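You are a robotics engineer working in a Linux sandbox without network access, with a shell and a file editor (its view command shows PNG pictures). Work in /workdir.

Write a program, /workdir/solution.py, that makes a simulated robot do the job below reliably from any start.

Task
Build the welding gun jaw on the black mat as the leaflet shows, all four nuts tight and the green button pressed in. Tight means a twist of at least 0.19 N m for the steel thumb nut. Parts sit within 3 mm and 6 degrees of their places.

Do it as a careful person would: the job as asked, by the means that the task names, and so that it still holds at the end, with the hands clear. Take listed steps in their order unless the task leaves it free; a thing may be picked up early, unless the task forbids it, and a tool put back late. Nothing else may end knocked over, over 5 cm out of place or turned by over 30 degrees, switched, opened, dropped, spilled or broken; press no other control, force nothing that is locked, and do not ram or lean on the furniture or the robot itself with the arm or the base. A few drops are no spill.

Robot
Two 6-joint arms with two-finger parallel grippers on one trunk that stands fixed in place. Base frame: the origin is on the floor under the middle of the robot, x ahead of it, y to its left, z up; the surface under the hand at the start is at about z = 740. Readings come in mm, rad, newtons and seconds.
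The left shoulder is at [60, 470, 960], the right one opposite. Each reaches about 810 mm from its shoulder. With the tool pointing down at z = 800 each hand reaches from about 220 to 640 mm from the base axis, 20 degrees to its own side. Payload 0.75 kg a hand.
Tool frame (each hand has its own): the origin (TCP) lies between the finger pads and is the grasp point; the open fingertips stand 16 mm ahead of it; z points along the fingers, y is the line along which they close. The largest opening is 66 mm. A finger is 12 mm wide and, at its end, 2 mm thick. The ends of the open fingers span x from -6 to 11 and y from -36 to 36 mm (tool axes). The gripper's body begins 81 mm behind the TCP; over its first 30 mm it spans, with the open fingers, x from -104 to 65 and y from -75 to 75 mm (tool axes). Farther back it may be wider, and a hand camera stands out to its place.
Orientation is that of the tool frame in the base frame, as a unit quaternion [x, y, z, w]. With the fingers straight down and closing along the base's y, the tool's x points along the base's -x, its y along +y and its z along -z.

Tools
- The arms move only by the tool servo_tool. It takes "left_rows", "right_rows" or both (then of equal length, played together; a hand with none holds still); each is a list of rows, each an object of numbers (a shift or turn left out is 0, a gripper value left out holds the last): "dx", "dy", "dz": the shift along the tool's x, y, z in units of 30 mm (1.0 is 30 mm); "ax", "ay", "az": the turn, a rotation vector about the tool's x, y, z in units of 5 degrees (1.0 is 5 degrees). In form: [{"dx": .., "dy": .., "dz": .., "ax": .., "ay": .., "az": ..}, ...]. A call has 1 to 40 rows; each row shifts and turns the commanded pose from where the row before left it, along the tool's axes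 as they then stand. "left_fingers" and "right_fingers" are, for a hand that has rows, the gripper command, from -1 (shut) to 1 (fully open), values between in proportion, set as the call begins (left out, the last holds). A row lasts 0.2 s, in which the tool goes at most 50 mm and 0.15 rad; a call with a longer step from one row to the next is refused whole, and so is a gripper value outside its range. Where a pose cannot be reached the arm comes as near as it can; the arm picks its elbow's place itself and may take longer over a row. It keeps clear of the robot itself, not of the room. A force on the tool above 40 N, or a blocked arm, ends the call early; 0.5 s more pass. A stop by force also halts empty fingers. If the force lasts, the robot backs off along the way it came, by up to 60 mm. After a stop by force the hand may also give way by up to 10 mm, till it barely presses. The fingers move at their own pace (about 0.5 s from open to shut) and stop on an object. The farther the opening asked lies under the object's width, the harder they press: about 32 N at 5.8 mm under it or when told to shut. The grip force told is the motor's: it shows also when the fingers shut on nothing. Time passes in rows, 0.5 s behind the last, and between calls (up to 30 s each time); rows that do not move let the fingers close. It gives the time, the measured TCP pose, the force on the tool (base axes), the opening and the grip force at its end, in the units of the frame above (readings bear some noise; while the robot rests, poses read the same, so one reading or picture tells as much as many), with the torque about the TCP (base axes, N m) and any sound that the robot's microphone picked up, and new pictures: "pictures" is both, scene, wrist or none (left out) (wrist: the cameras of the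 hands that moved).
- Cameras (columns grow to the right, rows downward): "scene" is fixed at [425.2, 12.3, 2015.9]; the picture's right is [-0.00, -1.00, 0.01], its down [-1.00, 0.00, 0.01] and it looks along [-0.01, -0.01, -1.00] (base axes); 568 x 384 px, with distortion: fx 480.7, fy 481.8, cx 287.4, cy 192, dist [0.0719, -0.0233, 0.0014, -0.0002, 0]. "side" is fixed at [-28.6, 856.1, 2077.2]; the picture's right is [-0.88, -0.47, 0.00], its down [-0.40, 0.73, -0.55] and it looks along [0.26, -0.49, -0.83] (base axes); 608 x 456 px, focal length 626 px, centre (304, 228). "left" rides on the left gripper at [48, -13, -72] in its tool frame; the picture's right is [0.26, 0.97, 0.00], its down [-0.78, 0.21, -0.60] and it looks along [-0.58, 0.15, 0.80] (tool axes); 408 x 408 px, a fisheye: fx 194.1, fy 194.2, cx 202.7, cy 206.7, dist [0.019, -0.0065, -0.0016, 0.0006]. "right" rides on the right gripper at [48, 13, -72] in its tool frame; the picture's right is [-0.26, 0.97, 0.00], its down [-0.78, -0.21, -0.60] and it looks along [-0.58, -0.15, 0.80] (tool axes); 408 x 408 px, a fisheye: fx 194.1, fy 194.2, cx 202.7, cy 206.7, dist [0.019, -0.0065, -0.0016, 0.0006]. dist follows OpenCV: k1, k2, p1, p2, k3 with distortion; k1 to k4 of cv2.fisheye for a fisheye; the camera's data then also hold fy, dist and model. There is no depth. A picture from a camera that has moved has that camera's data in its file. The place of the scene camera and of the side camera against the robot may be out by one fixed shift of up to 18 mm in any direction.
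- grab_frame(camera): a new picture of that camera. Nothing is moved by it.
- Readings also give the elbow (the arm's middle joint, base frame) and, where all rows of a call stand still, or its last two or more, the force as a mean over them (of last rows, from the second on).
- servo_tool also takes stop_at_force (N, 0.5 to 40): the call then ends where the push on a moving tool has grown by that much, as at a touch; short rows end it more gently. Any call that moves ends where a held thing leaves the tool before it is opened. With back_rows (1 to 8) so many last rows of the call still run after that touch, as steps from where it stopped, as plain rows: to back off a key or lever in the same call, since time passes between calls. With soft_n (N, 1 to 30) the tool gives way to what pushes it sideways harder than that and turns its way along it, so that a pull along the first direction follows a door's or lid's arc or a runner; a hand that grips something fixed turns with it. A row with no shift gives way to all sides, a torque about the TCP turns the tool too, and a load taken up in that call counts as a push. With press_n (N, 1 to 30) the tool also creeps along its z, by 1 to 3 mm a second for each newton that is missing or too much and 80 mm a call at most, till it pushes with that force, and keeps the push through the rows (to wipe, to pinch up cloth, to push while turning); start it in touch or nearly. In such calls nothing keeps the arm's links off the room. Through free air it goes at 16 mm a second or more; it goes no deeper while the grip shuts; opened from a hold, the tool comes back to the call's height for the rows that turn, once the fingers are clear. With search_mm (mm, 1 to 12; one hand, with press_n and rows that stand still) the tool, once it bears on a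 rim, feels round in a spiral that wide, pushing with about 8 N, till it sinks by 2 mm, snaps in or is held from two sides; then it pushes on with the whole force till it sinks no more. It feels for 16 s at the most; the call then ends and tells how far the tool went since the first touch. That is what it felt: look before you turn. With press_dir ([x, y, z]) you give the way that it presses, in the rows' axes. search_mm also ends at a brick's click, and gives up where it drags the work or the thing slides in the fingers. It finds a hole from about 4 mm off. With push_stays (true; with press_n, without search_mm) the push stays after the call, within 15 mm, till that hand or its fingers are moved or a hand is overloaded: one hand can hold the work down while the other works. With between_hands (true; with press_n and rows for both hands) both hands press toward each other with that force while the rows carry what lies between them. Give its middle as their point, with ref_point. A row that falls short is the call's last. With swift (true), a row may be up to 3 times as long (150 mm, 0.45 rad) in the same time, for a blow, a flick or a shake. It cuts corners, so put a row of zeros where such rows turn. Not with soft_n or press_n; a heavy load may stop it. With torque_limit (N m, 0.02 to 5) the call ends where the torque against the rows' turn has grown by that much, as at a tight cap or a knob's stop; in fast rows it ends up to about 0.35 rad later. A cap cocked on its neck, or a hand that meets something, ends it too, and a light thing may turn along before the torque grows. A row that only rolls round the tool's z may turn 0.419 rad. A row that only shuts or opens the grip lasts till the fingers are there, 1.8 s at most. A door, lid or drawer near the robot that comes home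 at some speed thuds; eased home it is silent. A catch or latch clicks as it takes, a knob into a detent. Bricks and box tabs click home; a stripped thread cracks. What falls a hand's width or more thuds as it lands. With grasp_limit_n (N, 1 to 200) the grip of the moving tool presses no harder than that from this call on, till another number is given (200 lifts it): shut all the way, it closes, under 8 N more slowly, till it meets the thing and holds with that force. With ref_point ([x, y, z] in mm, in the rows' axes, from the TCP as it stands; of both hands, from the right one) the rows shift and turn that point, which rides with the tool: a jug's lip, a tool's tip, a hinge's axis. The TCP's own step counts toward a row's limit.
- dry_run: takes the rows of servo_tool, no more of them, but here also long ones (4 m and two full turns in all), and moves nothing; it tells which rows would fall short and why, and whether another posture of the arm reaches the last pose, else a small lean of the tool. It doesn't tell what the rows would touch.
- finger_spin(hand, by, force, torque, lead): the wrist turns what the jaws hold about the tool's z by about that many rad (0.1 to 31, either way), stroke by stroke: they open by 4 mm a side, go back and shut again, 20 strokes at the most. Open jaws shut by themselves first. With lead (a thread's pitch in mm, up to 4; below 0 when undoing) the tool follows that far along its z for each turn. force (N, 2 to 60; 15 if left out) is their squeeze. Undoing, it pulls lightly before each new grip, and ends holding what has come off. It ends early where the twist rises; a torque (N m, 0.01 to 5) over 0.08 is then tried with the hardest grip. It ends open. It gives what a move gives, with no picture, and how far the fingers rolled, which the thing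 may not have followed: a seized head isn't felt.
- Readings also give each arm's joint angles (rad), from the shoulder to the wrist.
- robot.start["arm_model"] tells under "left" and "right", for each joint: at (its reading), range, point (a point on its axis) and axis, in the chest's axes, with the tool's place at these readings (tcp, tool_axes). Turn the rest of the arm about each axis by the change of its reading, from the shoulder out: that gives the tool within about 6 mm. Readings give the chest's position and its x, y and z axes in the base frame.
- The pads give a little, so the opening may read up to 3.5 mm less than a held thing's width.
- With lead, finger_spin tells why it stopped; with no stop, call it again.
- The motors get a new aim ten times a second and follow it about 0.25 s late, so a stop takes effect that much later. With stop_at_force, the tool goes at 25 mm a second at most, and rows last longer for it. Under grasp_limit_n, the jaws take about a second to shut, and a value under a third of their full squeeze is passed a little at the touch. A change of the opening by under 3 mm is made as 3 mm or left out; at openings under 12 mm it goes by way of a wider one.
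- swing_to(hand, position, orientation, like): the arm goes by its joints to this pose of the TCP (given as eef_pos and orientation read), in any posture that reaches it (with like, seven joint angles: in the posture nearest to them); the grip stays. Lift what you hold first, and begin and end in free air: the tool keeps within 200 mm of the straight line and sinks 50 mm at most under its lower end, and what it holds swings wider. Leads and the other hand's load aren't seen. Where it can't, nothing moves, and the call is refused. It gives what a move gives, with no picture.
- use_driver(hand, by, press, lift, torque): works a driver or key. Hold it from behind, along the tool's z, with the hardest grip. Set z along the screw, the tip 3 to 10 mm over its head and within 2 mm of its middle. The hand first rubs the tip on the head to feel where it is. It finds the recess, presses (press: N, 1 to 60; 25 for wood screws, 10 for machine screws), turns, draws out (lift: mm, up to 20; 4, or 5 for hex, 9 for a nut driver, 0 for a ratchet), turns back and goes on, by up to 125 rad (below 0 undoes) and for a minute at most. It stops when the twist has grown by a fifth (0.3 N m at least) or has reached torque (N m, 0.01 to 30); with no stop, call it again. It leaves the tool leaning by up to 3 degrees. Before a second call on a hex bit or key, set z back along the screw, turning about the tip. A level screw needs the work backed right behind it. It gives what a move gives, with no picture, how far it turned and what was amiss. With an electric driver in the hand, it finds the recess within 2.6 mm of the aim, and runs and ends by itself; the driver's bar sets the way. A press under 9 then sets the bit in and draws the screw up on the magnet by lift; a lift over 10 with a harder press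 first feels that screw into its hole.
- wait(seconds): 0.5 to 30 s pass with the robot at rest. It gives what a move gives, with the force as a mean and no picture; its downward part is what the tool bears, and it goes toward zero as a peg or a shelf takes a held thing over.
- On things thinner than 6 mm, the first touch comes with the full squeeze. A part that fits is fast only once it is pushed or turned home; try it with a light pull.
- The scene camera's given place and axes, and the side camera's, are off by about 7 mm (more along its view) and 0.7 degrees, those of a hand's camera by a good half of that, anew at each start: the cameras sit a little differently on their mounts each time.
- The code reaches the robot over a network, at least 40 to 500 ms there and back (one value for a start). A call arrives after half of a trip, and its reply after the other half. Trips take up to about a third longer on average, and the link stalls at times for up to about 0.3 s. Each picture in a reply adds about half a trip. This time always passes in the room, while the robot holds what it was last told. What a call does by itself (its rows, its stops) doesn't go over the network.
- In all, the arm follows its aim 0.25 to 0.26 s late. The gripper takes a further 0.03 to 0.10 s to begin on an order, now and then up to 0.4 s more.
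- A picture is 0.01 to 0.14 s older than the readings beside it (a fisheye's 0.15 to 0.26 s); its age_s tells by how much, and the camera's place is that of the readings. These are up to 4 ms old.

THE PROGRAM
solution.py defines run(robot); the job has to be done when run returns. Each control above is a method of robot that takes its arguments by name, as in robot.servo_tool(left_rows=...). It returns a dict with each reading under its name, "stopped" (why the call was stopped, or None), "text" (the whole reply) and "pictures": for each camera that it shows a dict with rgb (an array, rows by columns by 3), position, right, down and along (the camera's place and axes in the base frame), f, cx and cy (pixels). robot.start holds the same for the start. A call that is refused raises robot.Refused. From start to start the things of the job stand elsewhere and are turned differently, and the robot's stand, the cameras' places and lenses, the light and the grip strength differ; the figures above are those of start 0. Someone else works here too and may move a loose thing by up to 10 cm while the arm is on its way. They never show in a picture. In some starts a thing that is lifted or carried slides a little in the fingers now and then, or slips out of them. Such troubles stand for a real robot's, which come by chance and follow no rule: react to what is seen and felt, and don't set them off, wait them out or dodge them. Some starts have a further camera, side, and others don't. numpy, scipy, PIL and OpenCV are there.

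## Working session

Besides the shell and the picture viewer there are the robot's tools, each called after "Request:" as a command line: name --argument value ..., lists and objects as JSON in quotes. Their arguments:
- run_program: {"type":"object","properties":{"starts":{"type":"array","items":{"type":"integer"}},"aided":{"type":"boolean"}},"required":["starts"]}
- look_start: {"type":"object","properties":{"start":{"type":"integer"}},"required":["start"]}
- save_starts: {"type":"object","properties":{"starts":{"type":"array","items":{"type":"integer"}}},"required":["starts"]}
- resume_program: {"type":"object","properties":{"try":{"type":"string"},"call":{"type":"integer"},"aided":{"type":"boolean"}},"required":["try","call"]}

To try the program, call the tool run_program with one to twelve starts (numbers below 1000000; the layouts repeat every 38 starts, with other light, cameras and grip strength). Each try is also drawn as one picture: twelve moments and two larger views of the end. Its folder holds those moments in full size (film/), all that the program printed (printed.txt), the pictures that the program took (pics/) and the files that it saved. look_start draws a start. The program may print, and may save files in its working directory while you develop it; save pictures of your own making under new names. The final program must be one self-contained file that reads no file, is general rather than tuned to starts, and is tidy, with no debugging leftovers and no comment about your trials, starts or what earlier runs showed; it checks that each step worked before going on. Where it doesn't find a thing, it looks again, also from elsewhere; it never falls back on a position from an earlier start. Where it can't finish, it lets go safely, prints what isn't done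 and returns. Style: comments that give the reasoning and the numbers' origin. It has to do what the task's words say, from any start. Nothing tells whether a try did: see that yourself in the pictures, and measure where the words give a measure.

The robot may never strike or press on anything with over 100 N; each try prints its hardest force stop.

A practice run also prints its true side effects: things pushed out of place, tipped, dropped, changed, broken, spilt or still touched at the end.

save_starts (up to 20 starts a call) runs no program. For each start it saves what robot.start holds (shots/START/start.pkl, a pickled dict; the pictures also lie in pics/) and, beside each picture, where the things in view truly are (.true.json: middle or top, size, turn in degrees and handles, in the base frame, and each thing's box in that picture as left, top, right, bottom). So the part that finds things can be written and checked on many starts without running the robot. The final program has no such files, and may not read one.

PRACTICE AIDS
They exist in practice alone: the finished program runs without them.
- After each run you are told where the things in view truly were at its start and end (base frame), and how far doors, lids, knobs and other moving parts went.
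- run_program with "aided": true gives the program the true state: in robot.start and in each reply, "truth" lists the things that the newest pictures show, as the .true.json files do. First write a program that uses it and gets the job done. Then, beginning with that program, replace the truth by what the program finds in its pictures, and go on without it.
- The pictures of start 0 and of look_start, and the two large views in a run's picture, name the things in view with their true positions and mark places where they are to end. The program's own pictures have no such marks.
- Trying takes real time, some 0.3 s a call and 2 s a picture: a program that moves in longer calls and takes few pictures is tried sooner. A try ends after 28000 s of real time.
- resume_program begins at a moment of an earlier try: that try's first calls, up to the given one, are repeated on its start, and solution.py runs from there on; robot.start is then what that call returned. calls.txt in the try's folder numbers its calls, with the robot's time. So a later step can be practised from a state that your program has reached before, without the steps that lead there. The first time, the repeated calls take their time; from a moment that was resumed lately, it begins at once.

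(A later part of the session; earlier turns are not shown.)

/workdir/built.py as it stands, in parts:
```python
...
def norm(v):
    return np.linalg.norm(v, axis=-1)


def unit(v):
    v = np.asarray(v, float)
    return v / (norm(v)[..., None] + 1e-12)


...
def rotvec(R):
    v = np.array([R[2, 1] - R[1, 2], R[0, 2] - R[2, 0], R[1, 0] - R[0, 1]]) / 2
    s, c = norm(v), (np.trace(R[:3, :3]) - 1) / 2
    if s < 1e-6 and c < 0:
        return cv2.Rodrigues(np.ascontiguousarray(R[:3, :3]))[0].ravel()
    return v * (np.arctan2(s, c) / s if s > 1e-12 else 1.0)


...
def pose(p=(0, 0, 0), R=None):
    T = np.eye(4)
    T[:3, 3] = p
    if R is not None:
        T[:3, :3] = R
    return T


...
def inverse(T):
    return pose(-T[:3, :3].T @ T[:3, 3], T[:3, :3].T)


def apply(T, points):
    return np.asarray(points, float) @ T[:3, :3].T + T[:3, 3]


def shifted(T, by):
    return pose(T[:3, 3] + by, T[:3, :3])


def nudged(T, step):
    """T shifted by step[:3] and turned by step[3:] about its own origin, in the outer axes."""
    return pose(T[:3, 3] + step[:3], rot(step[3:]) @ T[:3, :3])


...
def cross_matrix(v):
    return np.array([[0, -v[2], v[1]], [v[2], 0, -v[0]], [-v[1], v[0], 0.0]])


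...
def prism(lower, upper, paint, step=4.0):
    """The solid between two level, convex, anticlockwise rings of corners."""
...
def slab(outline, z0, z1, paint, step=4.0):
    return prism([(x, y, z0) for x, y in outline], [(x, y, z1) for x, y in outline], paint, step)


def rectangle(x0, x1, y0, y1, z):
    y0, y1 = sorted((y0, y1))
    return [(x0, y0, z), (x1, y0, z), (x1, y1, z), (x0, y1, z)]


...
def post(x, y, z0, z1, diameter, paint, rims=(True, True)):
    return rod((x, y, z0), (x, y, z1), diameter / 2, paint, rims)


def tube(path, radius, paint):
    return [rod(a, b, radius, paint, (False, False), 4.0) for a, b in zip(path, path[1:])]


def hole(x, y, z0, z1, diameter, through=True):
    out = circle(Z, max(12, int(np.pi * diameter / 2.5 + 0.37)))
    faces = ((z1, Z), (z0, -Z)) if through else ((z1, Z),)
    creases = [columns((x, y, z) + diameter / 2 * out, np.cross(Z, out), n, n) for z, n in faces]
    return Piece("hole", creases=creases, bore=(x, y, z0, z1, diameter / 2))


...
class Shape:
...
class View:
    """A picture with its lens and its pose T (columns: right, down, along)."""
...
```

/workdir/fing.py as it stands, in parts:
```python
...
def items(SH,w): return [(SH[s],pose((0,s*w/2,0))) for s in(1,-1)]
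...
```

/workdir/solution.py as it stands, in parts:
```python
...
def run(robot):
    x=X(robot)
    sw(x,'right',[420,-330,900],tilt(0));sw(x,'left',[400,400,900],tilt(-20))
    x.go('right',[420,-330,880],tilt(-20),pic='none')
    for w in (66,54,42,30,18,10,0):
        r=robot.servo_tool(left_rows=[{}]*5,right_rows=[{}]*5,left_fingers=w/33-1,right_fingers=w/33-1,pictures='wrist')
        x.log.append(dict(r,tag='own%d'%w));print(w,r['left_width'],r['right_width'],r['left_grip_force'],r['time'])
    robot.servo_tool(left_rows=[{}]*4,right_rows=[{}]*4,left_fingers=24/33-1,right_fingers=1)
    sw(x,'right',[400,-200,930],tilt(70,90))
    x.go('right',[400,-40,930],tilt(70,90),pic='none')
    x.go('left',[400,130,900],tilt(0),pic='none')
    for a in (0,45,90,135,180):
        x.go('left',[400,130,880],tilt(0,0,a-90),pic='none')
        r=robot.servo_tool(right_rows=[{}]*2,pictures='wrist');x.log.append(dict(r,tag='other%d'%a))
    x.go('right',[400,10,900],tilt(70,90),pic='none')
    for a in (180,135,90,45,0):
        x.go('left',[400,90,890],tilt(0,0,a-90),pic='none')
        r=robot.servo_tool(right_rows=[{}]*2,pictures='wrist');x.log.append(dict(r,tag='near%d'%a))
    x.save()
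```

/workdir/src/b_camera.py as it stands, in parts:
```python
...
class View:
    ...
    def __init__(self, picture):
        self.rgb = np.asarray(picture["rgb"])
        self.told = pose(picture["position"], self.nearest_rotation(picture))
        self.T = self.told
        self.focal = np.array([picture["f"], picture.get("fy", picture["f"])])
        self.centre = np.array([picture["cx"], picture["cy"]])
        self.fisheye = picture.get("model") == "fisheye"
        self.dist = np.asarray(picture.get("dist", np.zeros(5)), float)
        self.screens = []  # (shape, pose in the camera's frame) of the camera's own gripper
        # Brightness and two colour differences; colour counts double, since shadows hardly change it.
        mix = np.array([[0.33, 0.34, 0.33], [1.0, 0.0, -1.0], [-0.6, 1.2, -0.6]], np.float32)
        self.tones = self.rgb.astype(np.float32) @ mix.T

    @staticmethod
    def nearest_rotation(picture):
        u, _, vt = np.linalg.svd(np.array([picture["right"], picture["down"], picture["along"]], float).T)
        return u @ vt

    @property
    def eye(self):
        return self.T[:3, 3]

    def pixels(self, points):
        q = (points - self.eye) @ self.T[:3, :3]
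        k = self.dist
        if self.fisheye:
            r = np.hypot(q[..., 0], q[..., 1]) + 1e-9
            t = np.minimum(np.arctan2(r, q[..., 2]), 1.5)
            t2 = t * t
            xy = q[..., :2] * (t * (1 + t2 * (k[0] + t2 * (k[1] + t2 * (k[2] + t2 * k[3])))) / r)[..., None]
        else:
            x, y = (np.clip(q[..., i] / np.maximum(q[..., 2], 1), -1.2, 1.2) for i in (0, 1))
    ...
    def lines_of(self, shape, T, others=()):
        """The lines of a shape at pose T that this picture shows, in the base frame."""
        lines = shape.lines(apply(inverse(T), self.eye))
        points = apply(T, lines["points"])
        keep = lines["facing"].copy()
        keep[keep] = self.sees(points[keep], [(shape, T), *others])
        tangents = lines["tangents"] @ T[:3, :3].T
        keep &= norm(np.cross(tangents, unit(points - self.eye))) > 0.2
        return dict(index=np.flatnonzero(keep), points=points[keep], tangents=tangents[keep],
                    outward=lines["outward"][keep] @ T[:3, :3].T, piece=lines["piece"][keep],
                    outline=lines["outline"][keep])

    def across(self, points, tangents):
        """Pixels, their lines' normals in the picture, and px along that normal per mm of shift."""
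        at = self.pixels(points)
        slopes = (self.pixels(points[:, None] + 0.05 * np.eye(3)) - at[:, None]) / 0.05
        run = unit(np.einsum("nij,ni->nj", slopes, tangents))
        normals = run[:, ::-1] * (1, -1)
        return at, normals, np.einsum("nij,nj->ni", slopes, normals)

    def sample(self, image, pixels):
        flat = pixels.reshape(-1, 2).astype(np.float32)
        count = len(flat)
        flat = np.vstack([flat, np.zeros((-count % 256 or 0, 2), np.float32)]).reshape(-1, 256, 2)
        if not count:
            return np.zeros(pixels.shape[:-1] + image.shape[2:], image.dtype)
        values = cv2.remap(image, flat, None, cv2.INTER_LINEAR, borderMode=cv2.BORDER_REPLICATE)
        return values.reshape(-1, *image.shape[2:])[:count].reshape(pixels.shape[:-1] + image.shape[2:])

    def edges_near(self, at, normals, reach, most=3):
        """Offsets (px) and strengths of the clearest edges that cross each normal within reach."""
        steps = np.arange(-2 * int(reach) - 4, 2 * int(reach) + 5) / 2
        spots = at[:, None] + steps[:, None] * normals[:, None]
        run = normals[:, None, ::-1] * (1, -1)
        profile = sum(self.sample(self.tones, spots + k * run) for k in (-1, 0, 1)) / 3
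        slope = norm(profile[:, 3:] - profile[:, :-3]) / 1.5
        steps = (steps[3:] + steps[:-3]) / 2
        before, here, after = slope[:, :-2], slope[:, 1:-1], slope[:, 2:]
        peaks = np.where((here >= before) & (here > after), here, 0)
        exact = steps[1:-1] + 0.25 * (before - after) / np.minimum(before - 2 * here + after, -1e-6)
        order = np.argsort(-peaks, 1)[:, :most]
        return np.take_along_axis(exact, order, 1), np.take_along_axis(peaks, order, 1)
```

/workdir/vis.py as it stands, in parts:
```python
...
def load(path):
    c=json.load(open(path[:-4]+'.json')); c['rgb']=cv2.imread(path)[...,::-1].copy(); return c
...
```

View /workdir/v/a.png

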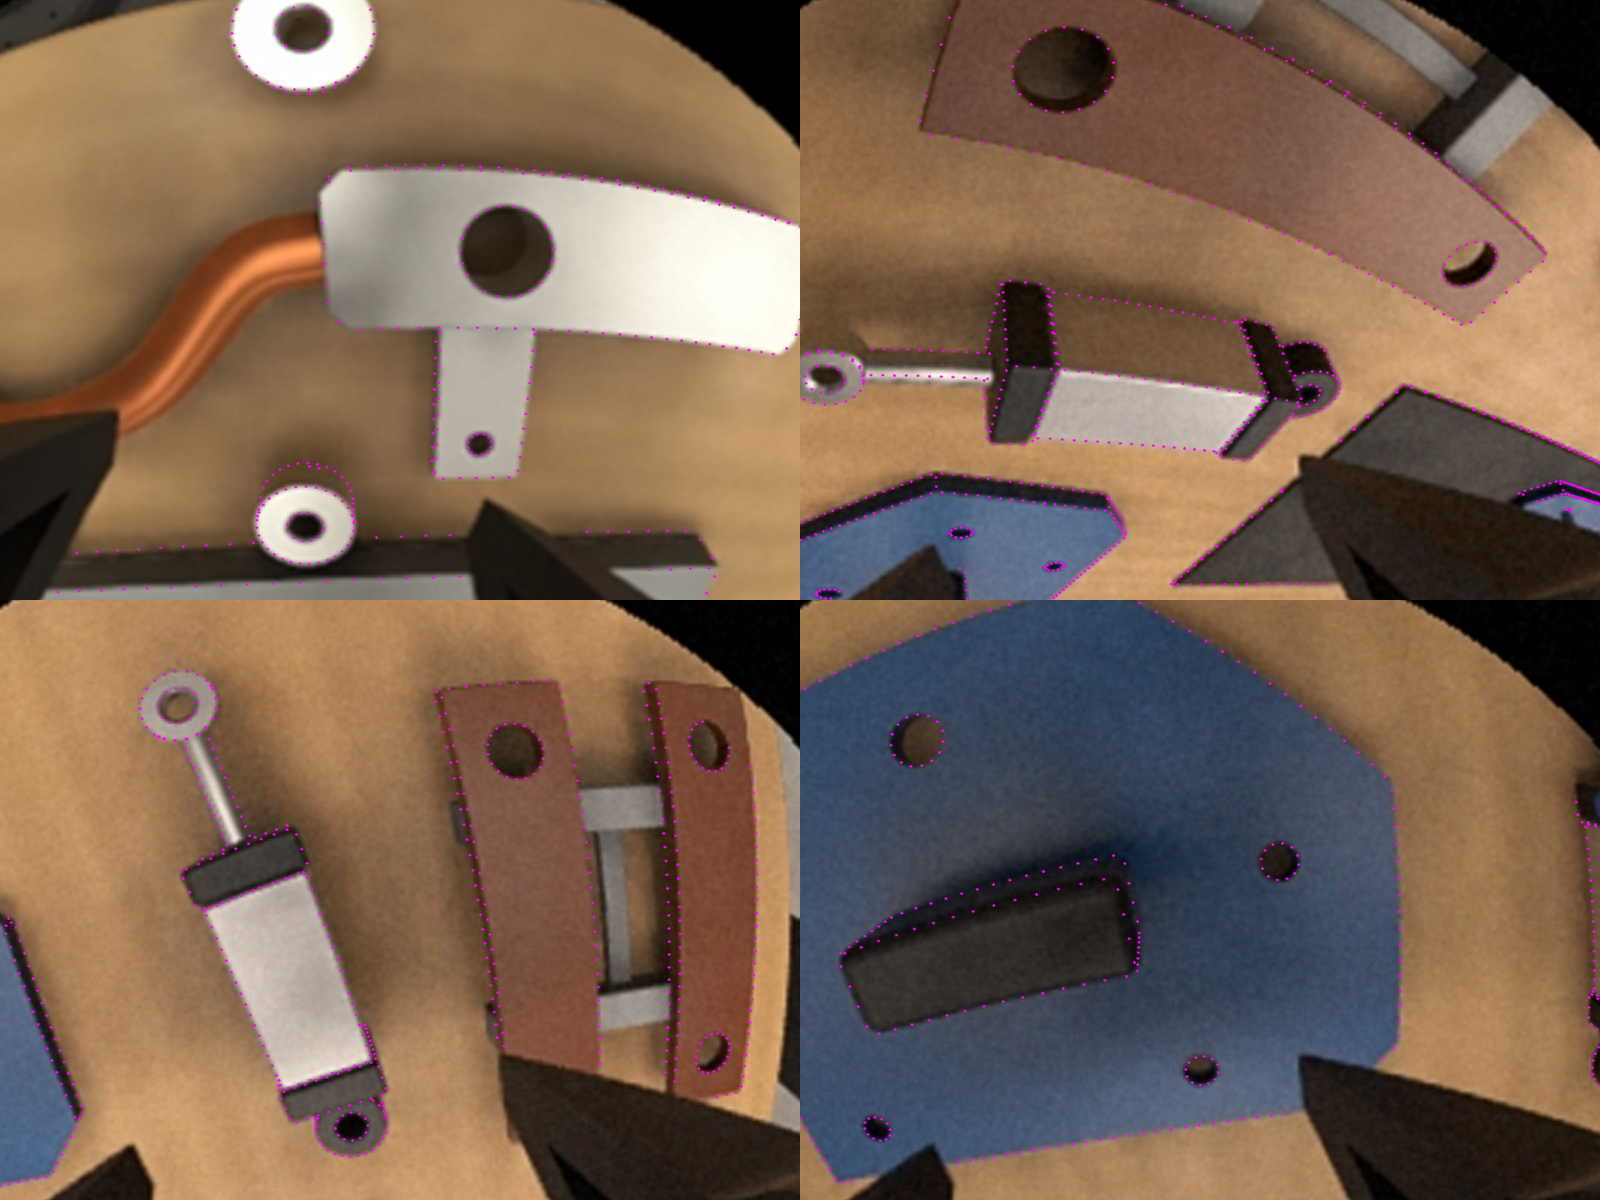

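```bash
cd /workdir; cat > src/c_parts.py <<'E'


# ----------------------------------------------------------------------------------------------
# The parts, as measured in hand-camera pictures. Rounded edges make small parts look about 0.4 mm
# thinner than they are; the sizes here are the ones that a picture shows. A part's frame has its
# origin under its main hole; when built in, x points to the robot's right, y away from it, z up.
# ----------------------------------------------------------------------------------------------
STUDS = dict(A=(0.0, 0.0), B=(95.0, 0.0), P=(120.0, 50.0), C=(-5.0, 100.0))
LEVER_HOLE, BUTTON_HOLE = (120.0, 100.0), (50.0, 95.0)
STUD_TOP = 62.0
PLATE = [(-25, -16.6), (130, -16.6), (147.8, 1.2), (147.8, 66.6), (95.3, 119), (-10, 119), (-25, 104)]
TRAY_PEGS = [(-85 + 50 * k, 12) for k in range(3)] + [(-86, -38.5)] + [(-80 + 53 * k, -90) for k in range(4)]
TRAY_STANDS = [(-75, 75, 15), (0, 75, 15), (75, 75, 9), (75, 20, 9)]


class Kind:
    """A sort of thing. rests: the rotations in which it lies still on a level top.

    Turned parts have a profile of (z0, z1, diameter) steps; any turn about their z is as good as another.
    """

    def __init__(self, name, pieces, count=1, profile=None, grips=(), two_faced=False, rests=(np.eye(3),)):
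        self.name, self.count, self.profile, self.grips, self.two_faced = name, count, profile, grips, two_faced
        self.shape = Shape(*pieces)
        self.rests = list(rests)
        self.height = self.shape.cloud[:, 2].max()

    def resting(self, R, x, y, level):
        """The pose with rotation R whose middle is over (x, y) and whose lowest point is on level."""
        middle = R @ self.shape.middle
        return pose((x - middle[0], y - middle[1], level - (self.shape.cloud @ R[2]).min()), R)


def turned(name, count, profile, bore, paint, leans):
    """A turned part; leans are the angles of its axis from upright at which it rests."""
    widest = max(profile, key=lambda step: step[2])
    pieces = [post(0, 0, z0, z1, d, paint, (True, d == widest[2])) for z0, z1, d in profile]
    pieces += [hole(0, 0, 0, profile[-1][1], bore)] if bore else []
    return Kind(name, pieces, count, profile, two_faced=len(profile) == 1, rests=[rot(Y * a * DEG) for a in leans])


def copper(path, tip):
    """A bent copper tube at half the block's height, and the brass tip at its end."""
    path = [np.array([x, y, 9.0]) for x, y in path + [tip]]
    return tube(path[:-1], 7.8, "copper") + tube(path[-2:], 7.3, "brass")


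# Grips of the parts that are not turned: a point between the pads, and the width along y there.
BASE = Kind("base plate", [slab(PLATE, 0, 8, "blue")] + [post(x, y, 8, STUD_TOP, 7.4, "steel") for x, y in STUDS.values()])
MAT = Kind("mat", [box(-175, 175, -90, 90, 0, 1, "black", 9)])
TRAY = Kind("tray", [box(-110, 110, -115, 115, 0, 17.6, "grey", 7), hole(-25, -38.4, 0, 17.6, 6.7, False),
                     hole(45, -38.4, 0, 17.6, 12.7, False)] + [post(x, y, 17.6, 23.3, 6.2, "grey", (False, True)) for x, y in TRAY_PEGS])
RACK = Kind("rack", [box(x - 6, x + 6, -48, 48, 0, 12, "grey") for x in (-30, 30)] + [box(-24, 24, -3, 3, 0, 6, "grey")])
LEAFLET = Kind("leaflet", [box(-148, 148, 0, 420, -2, 0, "white", 14)])
STRIP = Kind("brown strip", [box(-65, 65, -14.9, 14.9, 0, 6, "brown"), hole(-47.5, 0, 0, 6, 14.2), hole(47.5, 0, 0, 6, 14.2)],
             2, grips=[((x, 0, 3), 30) for x in (0, -12, 12)], two_faced=True)
STRAIGHT = Kind("straight arm", [box(-17.4, 135, -14.9, 14.9, 0, 17.6, "steel"), hole(0, 0, 0, 17.6, 13.8), hole(95, 0, 0, 17.6, 13.8)]
                + copper([(135, 0), (252, 0), (261, 4), (264, 13)], (264, 27)), grips=[((x, 0, 9), 30) for x in (72, 62, 50)])
HOOKED = Kind("hooked arm", [slab([(-71, -16), (31, -16), (35, -12), (35, 12), (31, 16), (-71, 16), (-75, 12), (-75, -12)], 0, 17.6, "steel"),
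                             hole(0, 0, 0, 17.6, 18.6), box(-11, 11, 15, 60, 0, 5.8, "steel"), hole(0, 50, 0, 5.8, 6.3)]
              + copper([(35, 0), (52, 2), (80, 28), (96, 35), (114, 37), (130, 31), (140, 20), (141, 8)], (141, -7)),
              grips=[((x, 0, 9), 32) for x in (23, -24, -40)])
CYLINDER = Kind("air cylinder", [box(16, 26, -13.5, 13.5, 0, 27.4, "black", 3), box(26, 77, -12.3, 12.3, 1.4, 26, "steel", 3),
                                 box(77, 87.5, -13.5, 13.5, 0, 27.4, "black", 3), post(0, 0, 0, 11.5, 21.8, "black"), hole(0, 0, 0, 11.5, 9.6),
                                 post(125, 0, 12, 20, 17, "steel"), hole(125, 0, 12, 20, 8), rod((87.5, 0, 15), (117, 0, 15), 2.9, "steel", (False, False))],
                grips=[((x, 0, 14), 25) for x in (52, 44, 60)], rests=[rot(X * a * np.pi / 2) for a in (0, 1, -1, 2)])
TOP = Kind("handle plate", [slab(PLATE, 0, 7.7, "blue"), box(31.4, 86.6, 39, 57.2, 7.7, 38.5, "black"), hole(*BUTTON_HOLE, 0, 7.7, 12.2)]
           + [hole(x, y, 0, 7.7, 8.6) for x, y in STUDS.values()], grips=[((59, 48, 23), 19)])
WHITE_WASHER = turned("white washer", 2, [(0, 6, 48)], 18.4, "white", [0])
BROWN_WASHER = turned("brown washer", 2, [(0, 5, 24)], 9, "brown", [0])
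BUSH = turned("brass bush", 1, [(0, 29.5, 17.5)], 8.6, "brass", [0, 90])
SLEEVE = turned("white sleeve", 2, [(0, 29.7, 12.7)], 8, "white", [0, 90])
SPACER = turned("black spacer", 1, [(0, 17.6, 17.5)], 9, "black", [0, 90])
NUT = turned("thumb nut", 4, [(0, 4.6, 17), (4.6, 15.4, 24.2)], 9, "steel", [0, 90, 180])
PIN = turned("link pin", 1, [(0, 14, 5.6), (14, 22.6, 13.6)], None, "steel", [0, 74, 90, 180])
BUTTON = turned("green button", 1, [(0, 6.8, 11.3), (6.8, 17, 19.6)], None, "green", [0, 90, 180])
SMALL = (BUSH, SLEEVE, SPACER, NUT, PIN, BUTTON, WHITE_WASHER, BROWN_WASHER)

# The gripper in the tool frame, measured from its own camera and from the other hand's. The
# fingers (y from half the opening) taper to a tip 10 mm wide whose middle is at x = 3.4.
TIP_Z, PAD_X = 17.8, 3.4
FINGERS = {side: Shape(prism(rectangle(-22.1, 19.8, side * 5.6, side * 26.8, -40), rectangle(-1.5, 8.3, 0, side * 1.9, TIP_Z), "black", 2.5),
                       rod((16.7, side * 6, -48.5), (16.7, side * 25.7, -48.5), 10.7, "black"),
                       box(-29, 21, side * 5.6, side * 26, -75, -40, "black", 8)) for side in (1, -1)}
BODY = Shape(box(-23, 23, -68, 68, -108, -60, "black", 9), box(-25, 25, -25, 25, -215, -108, "black", 12),
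             box(-108, -23, -24, 24, -138, -74, "black", 12))
LENS_BOX = Shape(box(-12, 12, -12, 12, -24, -1, "black", 6))
E
cat > src/d_belief.py <<'E'


# ----------------------------------------------------------------------------------------------
# What is known: one Kalman filter over the arms' errors, the cameras' mounts and all things' poses
# ----------------------------------------------------------------------------------------------
def spread(mm, degrees):
    """Covariance of a pose from standard deviations (one number or three each)."""
    return np.diag(np.r_[np.broadcast_to(mm, 3), np.broadcast_to(degrees, 3) * DEG] ** 2)


def carry(lever):
    """Takes a small shift and turn at one point of a body to the point lever away."""
    M = np.eye(6)
    M[:3, 3:] = -cross_matrix(lever)
    return M


def both(R):
    return np.kron(np.eye(2), R)


class Frame:
    """An uncertain pose, given in a parent frame or in the base frame."""

    def __init__(self, belief, T, covariance, parent=None):
        self.belief, self.local, self.parent = belief, T, parent
        belief.add(self, covariance)

    @property
    def T(self):
        return self.local if self.parent is None else self.parent.T @ self.local

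    def absorb(self, step):
        self.local = nudged(self.local, step)

    def slopes(self):
        """Shift and turn of this frame in the base frame for a step in the filter's state."""
        if self.parent is None:
            J = np.zeros((6, len(self.belief.P)))
            J[:, self.slot] = np.eye(6)
            return J
        outer = self.parent.T
        J = carry(outer[:3, :3] @ self.local[:3, 3]) @ self.parent.slopes()
        J[:, self.slot] += both(outer[:3, :3])
        return J

    def slopes_against(self, other):
        return self.slopes() - carry(self.T[:3, 3] - other.T[:3, 3]) @ other.slopes()

    def hang_on(self, parent):
        """From now on this frame moves with parent (None: it stays where it is)."""
        T = self.T
        J = self.slopes() if parent is None else both(parent.T[:3, :3].T) @ self.slopes_against(parent)
        self.belief.replace(self, J)
        self.local, self.parent = T if parent is None else inverse(parent.T) @ T, parent

    def loosen(self, covariance):
        self.belief.P[self.slot, self.slot] += covariance

    def reset(self, T, covariance, parent=None):
        self.belief.replace(self, np.zeros((6, len(self.belief.P))))
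        self.local, self.parent = T, parent
        self.loosen(covariance)


class Thing(Frame):
    def __init__(self, belief, kind, T, covariance, parent=None):
        super().__init__(belief, T, covariance, parent)
        self.kind, self.shape = kind, kind.shape
        self.sure = True  # its pose is good enough to steady a picture by
        self.built = False

    @property
    def middle(self):
        return apply(self.T, self.shape.middle)

    @property
    def cloud(self):
        return apply(self.T, self.shape.cloud)


class Belief:
    def __init__(self):
        self.P = np.zeros((0, 0))
        self.members = []
        self.random = np.random.default_rng(0)

    def add(self, member, covariance):
        n = len(self.P)
        member.slot = slice(n, n + len(covariance))
        self.P = np.pad(self.P, (0, len(covariance)))
        self.P[member.slot, member.slot] = covariance
        self.members.append(member)

    def remove(self, member):
        self.members.remove(member)
        keep = np.delete(np.arange(len(self.P)), member.slot)
        self.P, n = self.P[np.ix_(keep, keep)], 0
        for other in self.members:
            size = other.slot.stop - other.slot.start
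            other.slot, n = slice(n, n + size), n + size

    def replace(self, member, J):
        """The member's error becomes J times the present state's."""
        rows = J @ self.P
        rows[:, member.slot] = rows @ J.T
        self.P[member.slot], self.P[:, member.slot] = rows, rows.T

    def absorb(self, step):
        for member in self.members:
            member.absorb(step[member.slot])

    def observe(self, J, miss, sigma):
        """A direct measurement: J times the state's error equals miss, give or take sigma."""
        PJ = self.P @ J.T
        gain = np.linalg.solve(J @ PJ + np.diag(np.broadcast_to(sigma, len(J)) ** 2), PJ.T).T
        self.P -= gain @ PJ.T
        self.absorb(gain @ miss)

    def snapshot(self, frame):
        """A new frame that keeps frame's present pose, and still gains from all that is learned later."""
        copy = Frame(self, np.eye(4), np.zeros((6, 6)), frame)
        copy.hang_on(None)
        return copy


class Match:
    """Fits the lines of some things to the edges in some pictures; keep() then teaches the filter.

    sightings: (view, thing, lines) triples. The unknowns are the shift and turn of each thing
    against each view, with the covariance that the filter gives them.
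    """
    FLOOR = spread(0.12, 0.12)  # what lens and model errors leave open, however many edges agree

    def __init__(self, belief, sightings):
        self.belief, self.sightings = belief, sightings
        self.A = np.vstack([thing.slopes_against(view.frame) for view, thing, _ in sightings])
        self.C = self.A @ belief.P @ self.A.T
        self.steps = np.zeros(len(self.A))
        self.lay()

    def lay(self):
        """Projects the lines as the present steps have them."""
        self.laid = []
        for (view, thing, lines), step in zip(self.sightings, self.steps.reshape(-1, 6)):
            R, origin = rot(step[3:]), thing.T[:3, 3]
            arms = (lines["points"] - origin) @ R.T
            at, normals, g = view.across(origin + step[:3] + arms, lines["tangents"] @ R.T)
            # Points closer than 3 px see the same pixels; inner edges are fainter than outlines.
            weights = np.minimum(1, norm(g)) * np.where(lines["outline"], 1, 0.7)
            self.laid.append((view, at, normals, np.c_[g, np.cross(arms, g)], weights))

    def search(self, width=1.0):
        """Random search through all that the covariance allows, narrowing round the best draws."""
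        values, vectors = np.linalg.eigh(self.C * width ** 2)
        L = vectors * np.sqrt(np.maximum(values, 0))
        G = np.vstack([J @ L[6 * k:6 * k + 6] for k, (*_, J, _) in enumerate(self.laid)])
        _, sizes, basis = np.linalg.svd(G / np.sqrt(len(G)), full_matrices=False)
        basis = basis[sizes > 0.25][:12]
        if not len(basis) or norm(sizes) < 0.7:
            return
        G, reach = G @ basis.T, int(np.clip(3 * norm(sizes) + 3, 6, 36))
        pick = self.belief.random.permutation(len(G))[:500]
        offsets, clarity, weights = (np.concatenate(c)[pick] for c in zip(*(
            (*view.edges_near(at, normals, reach, 7), w) for view, at, normals, _, w in self.laid)))
        G, grid = G[pick].astype(np.float32), np.arange(-2 * reach, 2 * reach + 1, dtype=np.float32) / 2
        elite = np.zeros((1, len(basis)))
        blurs = np.geomspace(np.clip(norm(sizes) / 3, 1, 3), 0.8, 5)
        for blur, count, jitter in zip(blurs, (2500, 900, 700, 500, 400), (1, 0.3, 0.15, 0.08, 0.04)):
            merit = (clarity[..., None] * np.exp(-0.5 * ((offsets[..., None] - grid) / blur) ** 2)).max(1)
            merit = (merit - merit.mean(1, keepdims=True)) * weights[:, None]
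            draws = elite[np.arange(count) % len(elite)] + self.belief.random.normal(size=(count, len(basis))) * np.minimum(
                1, jitter * sizes[0] / sizes[:len(basis)]) ** 0.5 * jitter ** 0.5
            draws[:len(elite)] = elite
            cells = np.clip(np.rint(2 * draws.astype(np.float32) @ G.T).astype(np.int32) + 2 * reach, 0, 4 * reach)
            scores = merit[np.arange(len(G)), cells].sum(1) - 0.6 * (draws ** 2).sum(1)
            elite = draws[np.argsort(-scores)[:int(4 + 16 * jitter)]]
        self.steps = L @ basis.T @ elite[0]
        self.lay()

    def refine(self, blurs=(1.6, 1.2, 0.8, 0.6)):
        """Gauss-Newton steps on the nearest clear edges, those far off counting less and less."""
        size = len(self.C)
        for blur in blurs:
            self.H, self.b, self.support = np.zeros((size, size)), np.zeros(size), []
            for k, (view, at, normals, J, weights) in enumerate(self.laid):
                offsets, clarity = view.edges_near(at, normals, 4, 3)
                best = (clarity * np.exp(-0.125 * (offsets / blur) ** 2)).argmax(1)[:, None]
                miss, clarity = (np.take_along_axis(a, best, 1)[:, 0] for a in (offsets, clarity))
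                w = weights * clarity / (1 + (miss / blur) ** 2) ** 2 / 0.6 ** 2
                cell = slice(6 * k, 6 * k + 6)
                H, b = J.T @ (J * w[:, None]), J.T @ (w * (miss + J @ self.steps[cell]))
                soften = np.linalg.inv(np.eye(6) + H @ self.FLOOR)
                self.H[cell, cell], self.b[cell] = soften @ H, soften @ b
                self.support.append((weights @ (clarity * (abs(miss) < 1.2)), weights.sum()))
            self.pull = np.linalg.solve(np.eye(size) + self.H @ self.C, self.b)
            self.steps = self.C @ self.pull
            self.lay()
        return self

    def share(self, thing=None):
        """The share of the lines (of one thing) that have a clear edge on them."""
        found, total = np.sum([s for s, (_, t, _) in zip(self.support, self.sightings) if thing in (None, t)], 0)
        return found / (total + 1e-9)

    def surprise(self):
        """How many standard deviations the fit lies from what was believed."""
        return np.sqrt(max(self.pull @ self.steps, 0))

    def keep(self):
        PA = self.belief.P @ self.A.T
        P = self.belief.P - PA @ np.linalg.solve(np.eye(len(self.C)) + self.H @ self.C, self.H) @ PA.T
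        self.belief.P = (P + P.T) / 2
        self.belief.absorb(PA @ self.pull)
        for view, thing, _ in self.sightings:
            view.used.add(thing)
E
python3 - <<'E'
s=open('/workdir/src/b_camera.py').read()
s=s.replace('''        self.T = self.told
''','''        self.frame = None  # the filter's estimate of the pose, once there is one
        self.used = set()  # the things whose edges in this picture the filter has had
''')
s=s.replace('''    @property
    def eye(self):''','''    @property
    def T(self):
        return self.told if self.frame is None else self.frame.T

    @property
    def eye(self):''')
s=s.replace('''        self.tones = self.rgb.astype(np.float32) @ mix.T
''','''        self.tones = self.rgb.astype(np.float32) @ mix.T
        # Most of a picture is even, so its usual slope is the grain that an edge has to stand out of.
        middle = cv2.blur(self.tones[40:200, 100:300], (3, 1))
        self.grain = float(np.percentile(norm(middle[2:] - middle[:-2]) / 2, 40))
''')
s=s.replace('''"""Offsets (px) and strengths of the clearest edges that cross each normal within reach."""''','''"""Offsets (px) and clarity (0 to 1) of the clearest edges that cross each normal within reach."""''')
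s=s.replace('''        return np.take_along_axis(exact, order, 1), np.take_along_axis(peaks, order, 1)
''','''        return np.take_along_axis(exact, order, 1), self.clarity(np.take_along_axis(peaks, order, 1))

    def clarity(self, slope):
        return np.clip((slope - 1.0 - 1.8 * self.grain) / (7 + 2 * self.grain), 0, 1)
''')
s=s.replace("    def sample(self, image, pixels):\n","    @staticmethod\n    def sample(image, pixels):\n")
open('/workdir/src/b_camera.py','w').write(s)
E
python3 - <<'E'
import pickle,glob,numpy as np,kin,sys
sys.path.insert(0,'/workdir')
rows=[]
for s in (11,27):
    L=pickle.load(open(f'/workdir/runs/006_start{s}/log.pkl','rb'));prev={}
    for r in L:
        h,p,R=r['cmd'];q=kin.six(h,r[h+'_joint angles']);qc=kin.ik(h,p,R)
        if h in prev and r.get('pictures'):
            pp,RR,O,A=kin.fk(h,q,True);d=np.degrees((q-qc+np.pi)%(2*np.pi)-np.pi)
            rad=lambda P:np.hypot(*(P-O[0])[:2])
            rows.append(np.r_[np.degrees(q-prev[h]),d,rad(O[2]),rad(O[3]),rad(pp),s])
        prev[h]=q
D=np.array(rows);np.set_printoptions(precision=2,suppress=True,linewidth=200)
for j in range(6):
    for sg in(1,-1):
        k=(D[:,j]*sg>4)&(abs(D[:,6+j])<5)
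        A=np.c_[np.ones(k.sum()),D[k,13]/500];x=np.linalg.lstsq(A,D[k,6+j],rcond=None)[0]
        print(j,sg,k.sum(),'mean',D[k,6+j].mean().round(2),'sd',D[k,6+j].std().round(2),'fit',x,(D[k,6+j]-A@x).std().round(2))
k=D[:,1]<-4;print(D[k][:,[1,7,12,13,14,15]][:25].T)
print(L[3]['text'])
E
```

```text
0 1 20 mean 0.38 sd 0.87 fit [ 1.77 -1.41] 0.84
0 -1 13 mean 0.5 sd 1.24 fit [-1.66  2.4 ] 1.16
1 1 23 mean -0.12 sd 0.97 fit [ 1.67 -1.69] 0.95
1 -1 28 mean 2.03 sd 1.1 fit [ 2.47 -0.53] 1.1
2 1 28 mean -0.89 sd 1.35 fit [-3.97  3.48] 1.23
2 -1 20 mean -0.05 sd 0.93 fit [-1.16  1.05] 0.92
3 1 1 mean -4.3 sd 0.0 fit [-2.74 -2.07] 0.0
3 -1 7 mean -2.48 sd 1.49 fit [-6.98  4.58] 1.25
4 1 14 mean 0.17 sd 0.92 fit [ 0.48 -0.3 ] 0.92
4 -1 33 mean 0.07 sd 1.73 fit [-2.57  2.87] 1.65
5 1 29 mean -0.41 sd 1.23 fit [ 2.46 -2.81] 1.15
5 -1 20 mean -0.2 sd 1.3 fit [ 0.38 -0.57] 1.3
[[-12.15 -10.71  -8.71 -21.14  -5.33 -20.   -13.69 -10.71  -4.76  -5.9  -15.7  -15.3  -22.4   -4.18 -15.18 -15.3   -7.96 -25.1  -16.73  -4.98  -4.13  -4.18 -17.02  -4.3  -16.67]
 [  2.46   1.88   0.73   1.6   -0.54   1.75   1.66   2.25   2.43   1.7    1.05   1.24   3.49   2.03   0.13   1.79   1.88   1.69   1.26   3.14   4.17   3.21   3.63   5.56   3.53]
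 [246.99 209.14 240.14 158.02 152.49 206.   165.81 269.6  272.15 265.14 220.88 157.76 232.38 190.16 125.54 218.54 186.79 198.43 126.93 140.41 120.5   99.67 172.43 187.51 166.32]
 [526.44 433.05 540.14 347.73 365.51 411.71 327.85 528.11 536.54 559.33 500.99 336.1  466.74 459.08 292.35 484.47 393.59 494.82 312.43 363.72 321.36 296.04 356.75 422.06 356.73]
 [586.75 555.65 536.27 471.97 369.23 520.81 438.11 635.19 643.62 589.9  498.72 451.35 582.83 446.27 399.44 547.06 517.61 489.55 428.69 361.66 344.85 322.02 456.48 446.54 462.67]
 [ 11.    11.    11.    11.    11.    11.    11.    11.    11.    11.    11.    11.    11.    11.    11.    27.    27.    27.    27.    27.    27.    27.    27.    27.    27.  ]]
time: 9.5
left_eef_pos: [492.6, 102.8, 905.9]
left_orientation: [0.665, 0.745, 0.004, 0.046]
left_force: [-5.5, 4.4, -0.6]
left_mean force: [-5.57, 4.74, -0.67]
left_wrist_torque: [0.05, 0.1, 0.0]
left_width: 66.1
left_grip_force: 0.1
left_joint angles: [0.707, 0.766, 0.0, 0.906, -0.007, 1.379, -0.75]
left_elbow: [251.1, 306.8, 1135.0]
right_eef_pos: [395.9, -480.2, 999.9]
right_orientation: [0.001, 1.0, 0.01, 0.0]
right_force: [-2.0, 0.8, 0.1]
right_mean force: [-1.75, 0.32, 0.35]
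right_wrist_torque: [-0.04, 0.05, 0.01]
right_width: 66.1
right_grip_force: 0.0
right_joint angles: [-0.042, -0.054, 0.0, 1.838, 0.019, 1.36, -0.044]
right_elbow: [103.1, -472.1, 1263.0]
left joints allow a turn about the tool's z of: [2.269, -3.665]
chest position: [0.0, -0.1, 960.1]
chest axes: [[1.0, 0.0, 0.0], [0.0, 1.0, 0.0], [0.0, 0.0, 1.0]]
```

```bash
cd /workdir; cat > src/e_arm.py <<'E'


# ----------------------------------------------------------------------------------------------
# The arms. Link lengths and ranges are those of robot.start["arm_model"].
# ----------------------------------------------------------------------------------------------
ELBOW = np.array([59.55, 0, 300])
UPPER_ARM, KINK, FOREARM, HAND = norm(ELBOW), np.arctan2(ELBOW[0], ELBOW[2]), 300.0, 199.8
# A little inside the ranges, and away from a straight elbow or wrist, where rows fall short.
LOWEST = np.array([-170, -95, 11.2 + 19, -120, 14, -168]) * DEG
HIGHEST = np.array([170, 66, 165, 120, 121, 168]) * DEG
OPEN = 66.0
DOWN = np.diag([-1.0, 1, -1])


class Trouble(Exception):
    """A step has not worked; whoever catches this looks again."""


def quaternion_to_matrix(q):
    q = unit(q) * np.sign(q[3] or 1)
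    return rot(unit(q[:3]) * 2 * np.arctan2(norm(q[:3]), q[3]))


def matrix_to_quaternion(R):
    v = rotvec(R)
    return [*(unit(v) * np.sin(norm(v) / 2)), np.cos(norm(v) / 2)]


def between(T, U, share):
    return nudged(T, gap(T, U) * share)


class Tool(Frame):
    """Where a tool truly is, given its joint readings.

    The readings miss the truth by six joint offsets, four joints' sag under gravity and a shifted,
    tilted shoulder mount. What these leave (about 1 mm) is this frame's own error, which holds
    nearby and fades as the arm moves on.
    """
    LOCAL = spread(0.9, 0.22)

    class Errors:
        def __init__(self, belief):
            self.values = np.zeros(16)
            belief.add(self, np.diag(np.r_[np.array([1.8, 1.8, 1.8, 2.5, 2, 2, 0.5, 0.5, 0.5, 0.5]) * DEG, 3, 3, 3, [0.4 * DEG] * 3] ** 2))

        def absorb(self, step):
            self.values += step

    def __init__(self, belief, shoulder, q):
        super().__init__(belief, None, self.LOCAL)
        self.shoulder, self.q, self.rest, self.errors = shoulder, q, np.zeros(6), self.Errors(belief)
        self.absorb(np.zeros(6))

    def chain(self, q):
        """The pose that joint angles q give a flawless arm, and each joint's place and axis."""
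        waist = rot(Z * q[0])
        upper = waist @ rot(Y * q[1])
        lower = upper @ rot(Y * q[2])
        rolled = lower @ rot(Z * q[3])
        R = rolled @ rot(Y * q[4]) @ rot(Z * q[5])
        elbow = self.shoulder + upper @ ELBOW
        wrist = elbow + FOREARM * lower[:, 2]
        return (pose(wrist + HAND * R[:, 2], R), np.array([self.shoulder, self.shoulder, elbow, wrist, wrist, wrist]),
                np.array([Z, waist[:, 1], upper[:, 1], lower[:, 2], rolled[:, 1], R[:, 2]]))

    def solve(self, T):
        """The flawless arm's joint angles for pose T, elbow up (straight if T is out of reach)."""
        w = T[:3, 3] - HAND * T[:3, 2] - self.shoulder
        bend = np.arccos(np.clip((w @ w - UPPER_ARM ** 2 - FOREARM ** 2) / (2 * UPPER_ARM * FOREARM), -1, 1))
        waist = np.arctan2(w[1], w[0])
        lift = np.arctan2(np.hypot(w[0], w[1]), w[2]) - np.arctan2(FOREARM * np.sin(bend), UPPER_ARM + FOREARM * np.cos(bend)) - KINK
        M = (rot(Z * waist) @ rot(Y * (lift + bend + KINK))).T @ T[:3, :3]
        return np.array([waist, lift, bend + KINK, np.arctan2(M[1, 2], M[0, 2]), np.arccos(np.clip(M[2, 2], -1, 1)), np.arctan2(M[2, 1], -M[2, 0])])

    def loads(self, q):
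        """Gravity's torque (N m) on each joint, for about 0.8, 0.8 and 1 kg in the three links."""
        T, places, axes = self.chain(q)
        centres = np.array([(places[1] + places[2]) / 2, (places[2] + places[3]) / 2, (places[3] + T[:3, 3]) / 2])
        masses = np.array([[0, 0, 0], [0.8, 0.8, 1], [0, 0.8, 1], [0, 0, 1], [0, 0, 1], [0, 0, 0]])
        moments = masses @ centres - masses.sum(1, keepdims=True) * places
        return 9.8e-3 * (moments[:, 0] * axes[:, 1] - moments[:, 1] * axes[:, 0])

    def bent(self, q):
        return self.errors.values[:6] + np.r_[0, self.errors.values[6:10], 0] * self.loads(q)

    def mount(self):
        return nudged(pose(self.shoulder), self.errors.values[10:]) @ pose(-self.shoulder)

    def truly(self, q):
        return nudged(self.mount() @ self.chain(q + self.bent(q))[0], self.rest)

    def readings_for(self, T):
        """The joint readings at which the tool is truly at T."""
        q = self.solve(inverse(self.mount()) @ nudged(T, -self.rest))
        return q - self.bent(q)

    def absorb(self, step):
        self.rest = self.rest + step
        self.known = None

    @property
    def T(self):
        if self.known is None:
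            self.known = self.truly(self.q)
        return self.known

    def slopes(self):
        J = super().slopes()
        T, places, axes = self.chain(self.q + self.bent(self.q))
        joints = np.c_[np.cross(axes, T[:3, 3] - places), axes].T
        J[:, self.errors.slot] = np.c_[joints, (joints * self.loads(self.q))[:, 1:5], carry(T[:3, 3] - self.shoulder)]
        return J

    def moved_to(self, q):
        way = norm(q - self.q)
        if way > 1e-4:
            stays = np.exp(-way / (30 * DEG))
            J = np.zeros((6, len(self.belief.P)))
            J[:, self.slot] = stays * np.eye(6)
            self.belief.replace(self, J)
            # The second term is the encoders' step of 0.088 degrees.
            self.loosen((1 - stays ** 2) * self.LOCAL + spread(0.2, 0.04))
            self.q, self.rest, self.known = q, stays * self.rest, None


class Arm:
    """Moves one hand to true poses, allowing for the joints' friction."""

    def __init__(self, robot, belief, side):
        self.robot, self.belief, self.side = robot, belief, side
        self.sign = 1 if side == "left" else -1
        start = robot.start
        self.tool = Tool(belief, np.array([60.0, 470 * self.sign, 960]), self.angles(start))
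        told = pose(start[side + "_eef_pos"], quaternion_to_matrix(start[side + "_orientation"]))
        mount = inverse(told) @ View(start["pictures"][side]).told
        self.camera = Frame(belief, mount, spread((3.2, 2.5, 3.8), 0.35), self.tool)
        self.lens_box = mount
        self.aim = None  # the commanded pose, while it is known
        self.learned = np.zeros((2, 6))
        self.held = None
        self.opening = OPEN
        self.read(start)

    def angles(self, reply):
        q = np.array(reply[self.side + "_joint angles"])[[0, 1, 3, 4, 5, 6]]
        return q * [-self.sign, 1, 1, -self.sign, 1, -self.sign]

    def read(self, reply):
        self.reply = reply
        self.tool.moved_to(self.angles(reply))
        self.width = reply[self.side + "_width"]
        self.force = np.array(reply.get(self.side + "_mean force") or reply[self.side + "_force"])
        return reply

    @property
    def T(self):
        return self.tool.T

    @property
    def q(self):
        return self.tool.q

    def slack(self, T):
        """How far (rad) the joints stay inside their working ranges at T; below 0 it is out of reach."""
        q = self.tool.readings_for(T)
        return min((q - LOWEST).min(), (HIGHEST - q).min())

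    def pieces(self, opening):
        """The gripper's shapes with their poses in the tool frame."""
        return [(FINGERS[s], pose((0, s * opening / 2, 0))) for s in (1, -1)] + [(BODY, np.eye(4)), (LENS_BOX, self.lens_box)]

    def play(self, q):
        """Reading minus command of each joint while its angle rises (row 0) or falls (row 1).

        Friction holds a joint anywhere between the two, and grows with the load that it lifts.
        """
        load = self.tool.loads(q)
        rising = [-0.15, 0.2, -0.3, -0.3, -0.3, -0.3]
        falling = [0.15, 0.5 + 0.22 * load[1], 0.9, 0.3, 0.3, 0.3]
        return np.array([rising, falling]) * DEG + self.learned

    def command_for(self, q, before):
        """The commanded joint angles that draw the joints from before to q."""
        rising, falling = self.play(q)
        lean = np.clip((q - before) / (0.08 * DEG), -1, 1)
        return q - (rising + falling) / 2 - lean * (rising - falling) / 2

    def rows(self, aims, pace):
        """Rows that take the command through these poses, at most pace mm or pace / 300 rad each."""
        rows = []
        for aim in aims:
            step = gap(self.aim, aim)
            count = int(max(norm(step[:3]) / pace, norm(step[3:]) / min(pace / 300, 0.14))) + 1
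            for _ in range(count):
                R = self.aim[:3, :3]
                rows.append(dict(zip(("dx", "dy", "dz", "ax", "ay", "az"), map(float, np.r_[step[:3] / 30 @ R, step[3:] / (5 * DEG) @ R] / count))))
                self.aim = nudged(self.aim, step / count)
        return rows

    def servo(self, rows, opening=None, **options):
        if opening is not None:
            self.opening = float(np.clip(opening, 0, OPEN))
            options[self.side + "_fingers"] = 2 * self.opening / OPEN - 1
        return self.read(self.robot.servo_tool(**{self.side + "_rows": rows}, **options))

    def swing(self, q):
        """Goes to joint readings q by an absolute order, which also makes the command known again."""
        q = self.command_for(q, self.q)
        self.aim = self.tool.chain(q)[0]
        like = np.insert(q * [-self.sign, 1, 1, -self.sign, 1, -self.sign], 2, 0)
        self.read(self.robot.swing_to(hand=self.side, position=list(map(float, self.aim[:3, 3])),
                                      orientation=list(map(float, matrix_to_quaternion(self.aim[:3, :3]))), like=list(map(float, like))))

    def follow(self, path, pace=35, still=1, **options):
        """Follows a path of joint readings in one call or, if it is long, in several."""
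        before, last = [self.q] + list(path), self.q
        rows = []
        for q, previous in zip(path, before):
            rows += self.rows([self.tool.chain(self.command_for(q, previous))[0]], pace)
        rows += [{}] * still
        for k in range(0, len(rows), 40):
            final = k + 40 >= len(rows)
            reply = self.servo(rows[k:k + 40], **{name: value for name, value in options.items() if final or name != "pictures"})
            if reply["stopped"]:
                self.aim = None
                return reply
        return reply
E
cat > mk.py <<'E'
"""python3 mk.py exp_file  -> solution.py = src/* + exp_file"""
import glob,sys
src=''.join(open(f).read() for f in sorted(glob.glob('/workdir/src/*.py')))
for f in sys.argv[1:]: src+='\n\n'+open(f).read()
open('/workdir/solution.py','w').write(src)
E
cat > x1.py <<'E'
import pickle,time,os
def tilted(t,az=0,roll=0): return rot(Z*az*DEG)@rot(-Y*t*DEG)@DOWN@rot(Z*roll*DEG)
def run(robot):
    B=Belief();rng=np.random.default_rng(1);log=[]
    print(os.cpu_count(),os.getcwd())
    arms=[Arm(robot,B,s) for s in('left','right')]
    a=arms[0];arms[1].swing(arms[1].tool.solve(pose((400,-480,1000),DOWN)))
    for p,t,az in (((400,200,880),0,0),((540,130,880),0,-35),((600,20,880),35,-40),((330,420,880),0,0)):
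        T=pose(p,tilted(t,az));q0=a.q;a.swing(a.tool.solve(T));log.append(dict(q0=q0,goal=a.tool.solve(T),cmd=a.tool.solve(a.aim),q=a.q,k='swing',f=a.force))
        for k in range(16):
            s=(30,30,8,8,3,3,3,1.5)[k%8]
            T=shifted(T,unit(rng.normal(size=3))*s*[1,1,.6]) if k%8 else pose(p,T[:3,:3]);q0=a.q;g=a.tool.solve(T)
            a.follow([g],12,2);log.append(dict(q0=q0,goal=g,cmd=a.tool.solve(a.aim),q=a.q,k=s,f=a.force,e=a.T[:3,3]-T[:3,3],t=a.reply['time']))
    pickle.dump(log,open('log.pkl','wb'))
E
python3 mk.py x1.py; python3 -c "import solution"
```

```text
(no output)
```

Request:
run_program --starts '[41,42]' --aided true

```text
start 41: the program ran to its end; ended at 105 s after 69 calls; force stops 0; side effects: none; picture: runs/008_start41/film.png
truly, at the start (base frame, mm): brown insulating strip middle [302.0, -309.0, 755.0], turned -90.0 degrees; white insulating sleeve middle [595.0, 163.0, 755.0], turned -15.0 degrees; white thrust washer middle [531.0, 423.0, 769.0], turned -89.0 degrees; brown insulating washer middle [534.0, 273.0, 768.0], turned -89.0 degrees; brown insulating strip middle [360.0, -309.0, 755.0], turned -90.0 degrees; white insulating sleeve middle [589.0, 129.0, 755.0], turned -30.0 degrees; white thrust washer middle [532.0, 348.0, 769.0], turned -89.0 degrees; brown insulating washer middle [479.0, 272.0, 768.0], turned -89.0 degrees; straight copper arm middle [265.0, 18.0, 749.0], turned -87.0 degrees; brass pivot bush middle [626.0, 379.0, 755.0], turned -23.0 degrees; hooked copper arm middle [274.0, 341.0, 749.0], turned -92.0 degrees; small air cylinder middle [417.0, -260.0, 754.0], turned -91.0 degrees; steel link pin middle [419.0, 371.0, 757.0], turned -89.0 degrees; black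 spacer middle [420.0, 537.0, 749.0], turned -102.0 degrees; blue handle plate middle [558.0, -304.0, 760.0], turned -54.0 degrees; green trigger button middle [515.0, 510.0, 749.0], turned 59.0 degrees
truly, at the end (base frame, mm): brown insulating strip middle [302.0, -309.0, 755.0], turned -90.0 degrees; white insulating sleeve middle [595.0, 163.0, 755.0], turned -15.0 degrees; white thrust washer middle [531.0, 423.0, 769.0], turned -89.0 degrees; brown insulating washer middle [534.0, 273.0, 768.0], turned -89.0 degrees; brown insulating strip middle [360.0, -309.0, 755.0], turned -90.0 degrees; white insulating sleeve middle [589.0, 129.0, 755.0], turned -30.0 degrees; white thrust washer middle [532.0, 348.0, 769.0], turned -89.0 degrees; brown insulating washer middle [479.0, 272.0, 768.0], turned -89.0 degrees; straight copper arm middle [265.0, 18.0, 749.0], turned -87.0 degrees; brass pivot bush middle [626.0, 379.0, 755.0], turned -23.0 degrees; hooked copper arm middle [274.0, 341.0, 749.0], turned -92.0 degrees; small air cylinder middle [417.0, -260.0, 754.0], turned -91.0 degrees; steel link pin middle [419.0, 371.0, 757.0], turned -89.0 degrees; black spacer middle [420.0, 537.0, 749.0], turned -102.0 degrees; blue handle plate middle [558.0, -304.0, 760.0], turned -54.0 degrees; green trigger button middle [515.0, 510.0, 749.0], turned 59.0 degrees
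2 /workdir/runs/008_start41

start 42: the program ran to its end; ended at 125 s after 69 calls; force stops 0; side effects: none; picture: runs/008_start42/film.png
truly, at the start (base frame, mm): brown insulating strip middle [385.0, -355.0, 755.0], turned -102.0 degrees; white insulating sleeve middle [429.0, 173.0, 755.0], turned -57.0 degrees; white thrust washer middle [630.0, 337.0, 769.0], turned -90.0 degrees; brown insulating washer middle [630.0, 187.0, 768.0], turned -90.0 degrees; brown insulating strip middle [442.0, -368.0, 755.0], turned -102.0 degrees; white insulating sleeve middle [641.0, 417.0, 755.0], turned 100.0 degrees; white thrust washer middle [630.0, 262.0, 769.0], turned -90.0 degrees; brown insulating washer middle [575.0, 187.0, 768.0], turned -90.0 degrees; straight copper arm middle [373.0, -66.0, 749.0], turned -102.0 degrees; brass pivot bush middle [488.0, 180.0, 773.0], turned -20.0 degrees; hooked copper arm middle [380.0, 257.0, 749.0], turned -90.0 degrees; small air cylinder middle [525.0, -399.0, 754.0], turned -87.0 degrees; steel link pin middle [461.0, 441.0, 751.0], turned 115.0 degrees; black spacer middle [702.0, 241.0, 749.0], turned 159.0 degrees; blue handle plate middle [662.0, -441.0, 760.0], turned -122.0 degrees; green trigger button middle [700.0, 325.0, 749.0], turned -87.0 degrees
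truly, at the end (base frame, mm): brown insulating strip middle [385.0, -355.0, 755.0], turned -102.0 degrees; white insulating sleeve middle [429.0, 173.0, 755.0], turned -57.0 degrees; white thrust washer middle [630.0, 337.0, 769.0], turned -90.0 degrees; brown insulating washer middle [630.0, 187.0, 768.0], turned -90.0 degrees; brown insulating strip middle [442.0, -368.0, 755.0], turned -102.0 degrees; white insulating sleeve middle [641.0, 417.0, 755.0], turned 100.0 degrees; white thrust washer middle [630.0, 262.0, 769.0], turned -90.0 degrees; brown insulating washer middle [575.0, 187.0, 768.0], turned -90.0 degrees; straight copper arm middle [373.0, -66.0, 749.0], turned -102.0 degrees; brass pivot bush middle [488.0, 180.0, 773.0], turned -20.0 degrees; hooked copper arm middle [380.0, 257.0, 749.0], turned -90.0 degrees; small air cylinder middle [525.0, -399.0, 754.0], turned -87.0 degrees; steel link pin middle [461.0, 441.0, 751.0], turned 115.0 degrees; black spacer middle [702.0, 241.0, 749.0], turned 159.0 degrees; blue handle plate middle [662.0, -441.0, 760.0], turned -122.0 degrees; green trigger button middle [700.0, 325.0, 749.0], turned -87.0 degrees
2 /workdir/runs/008_start42
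```

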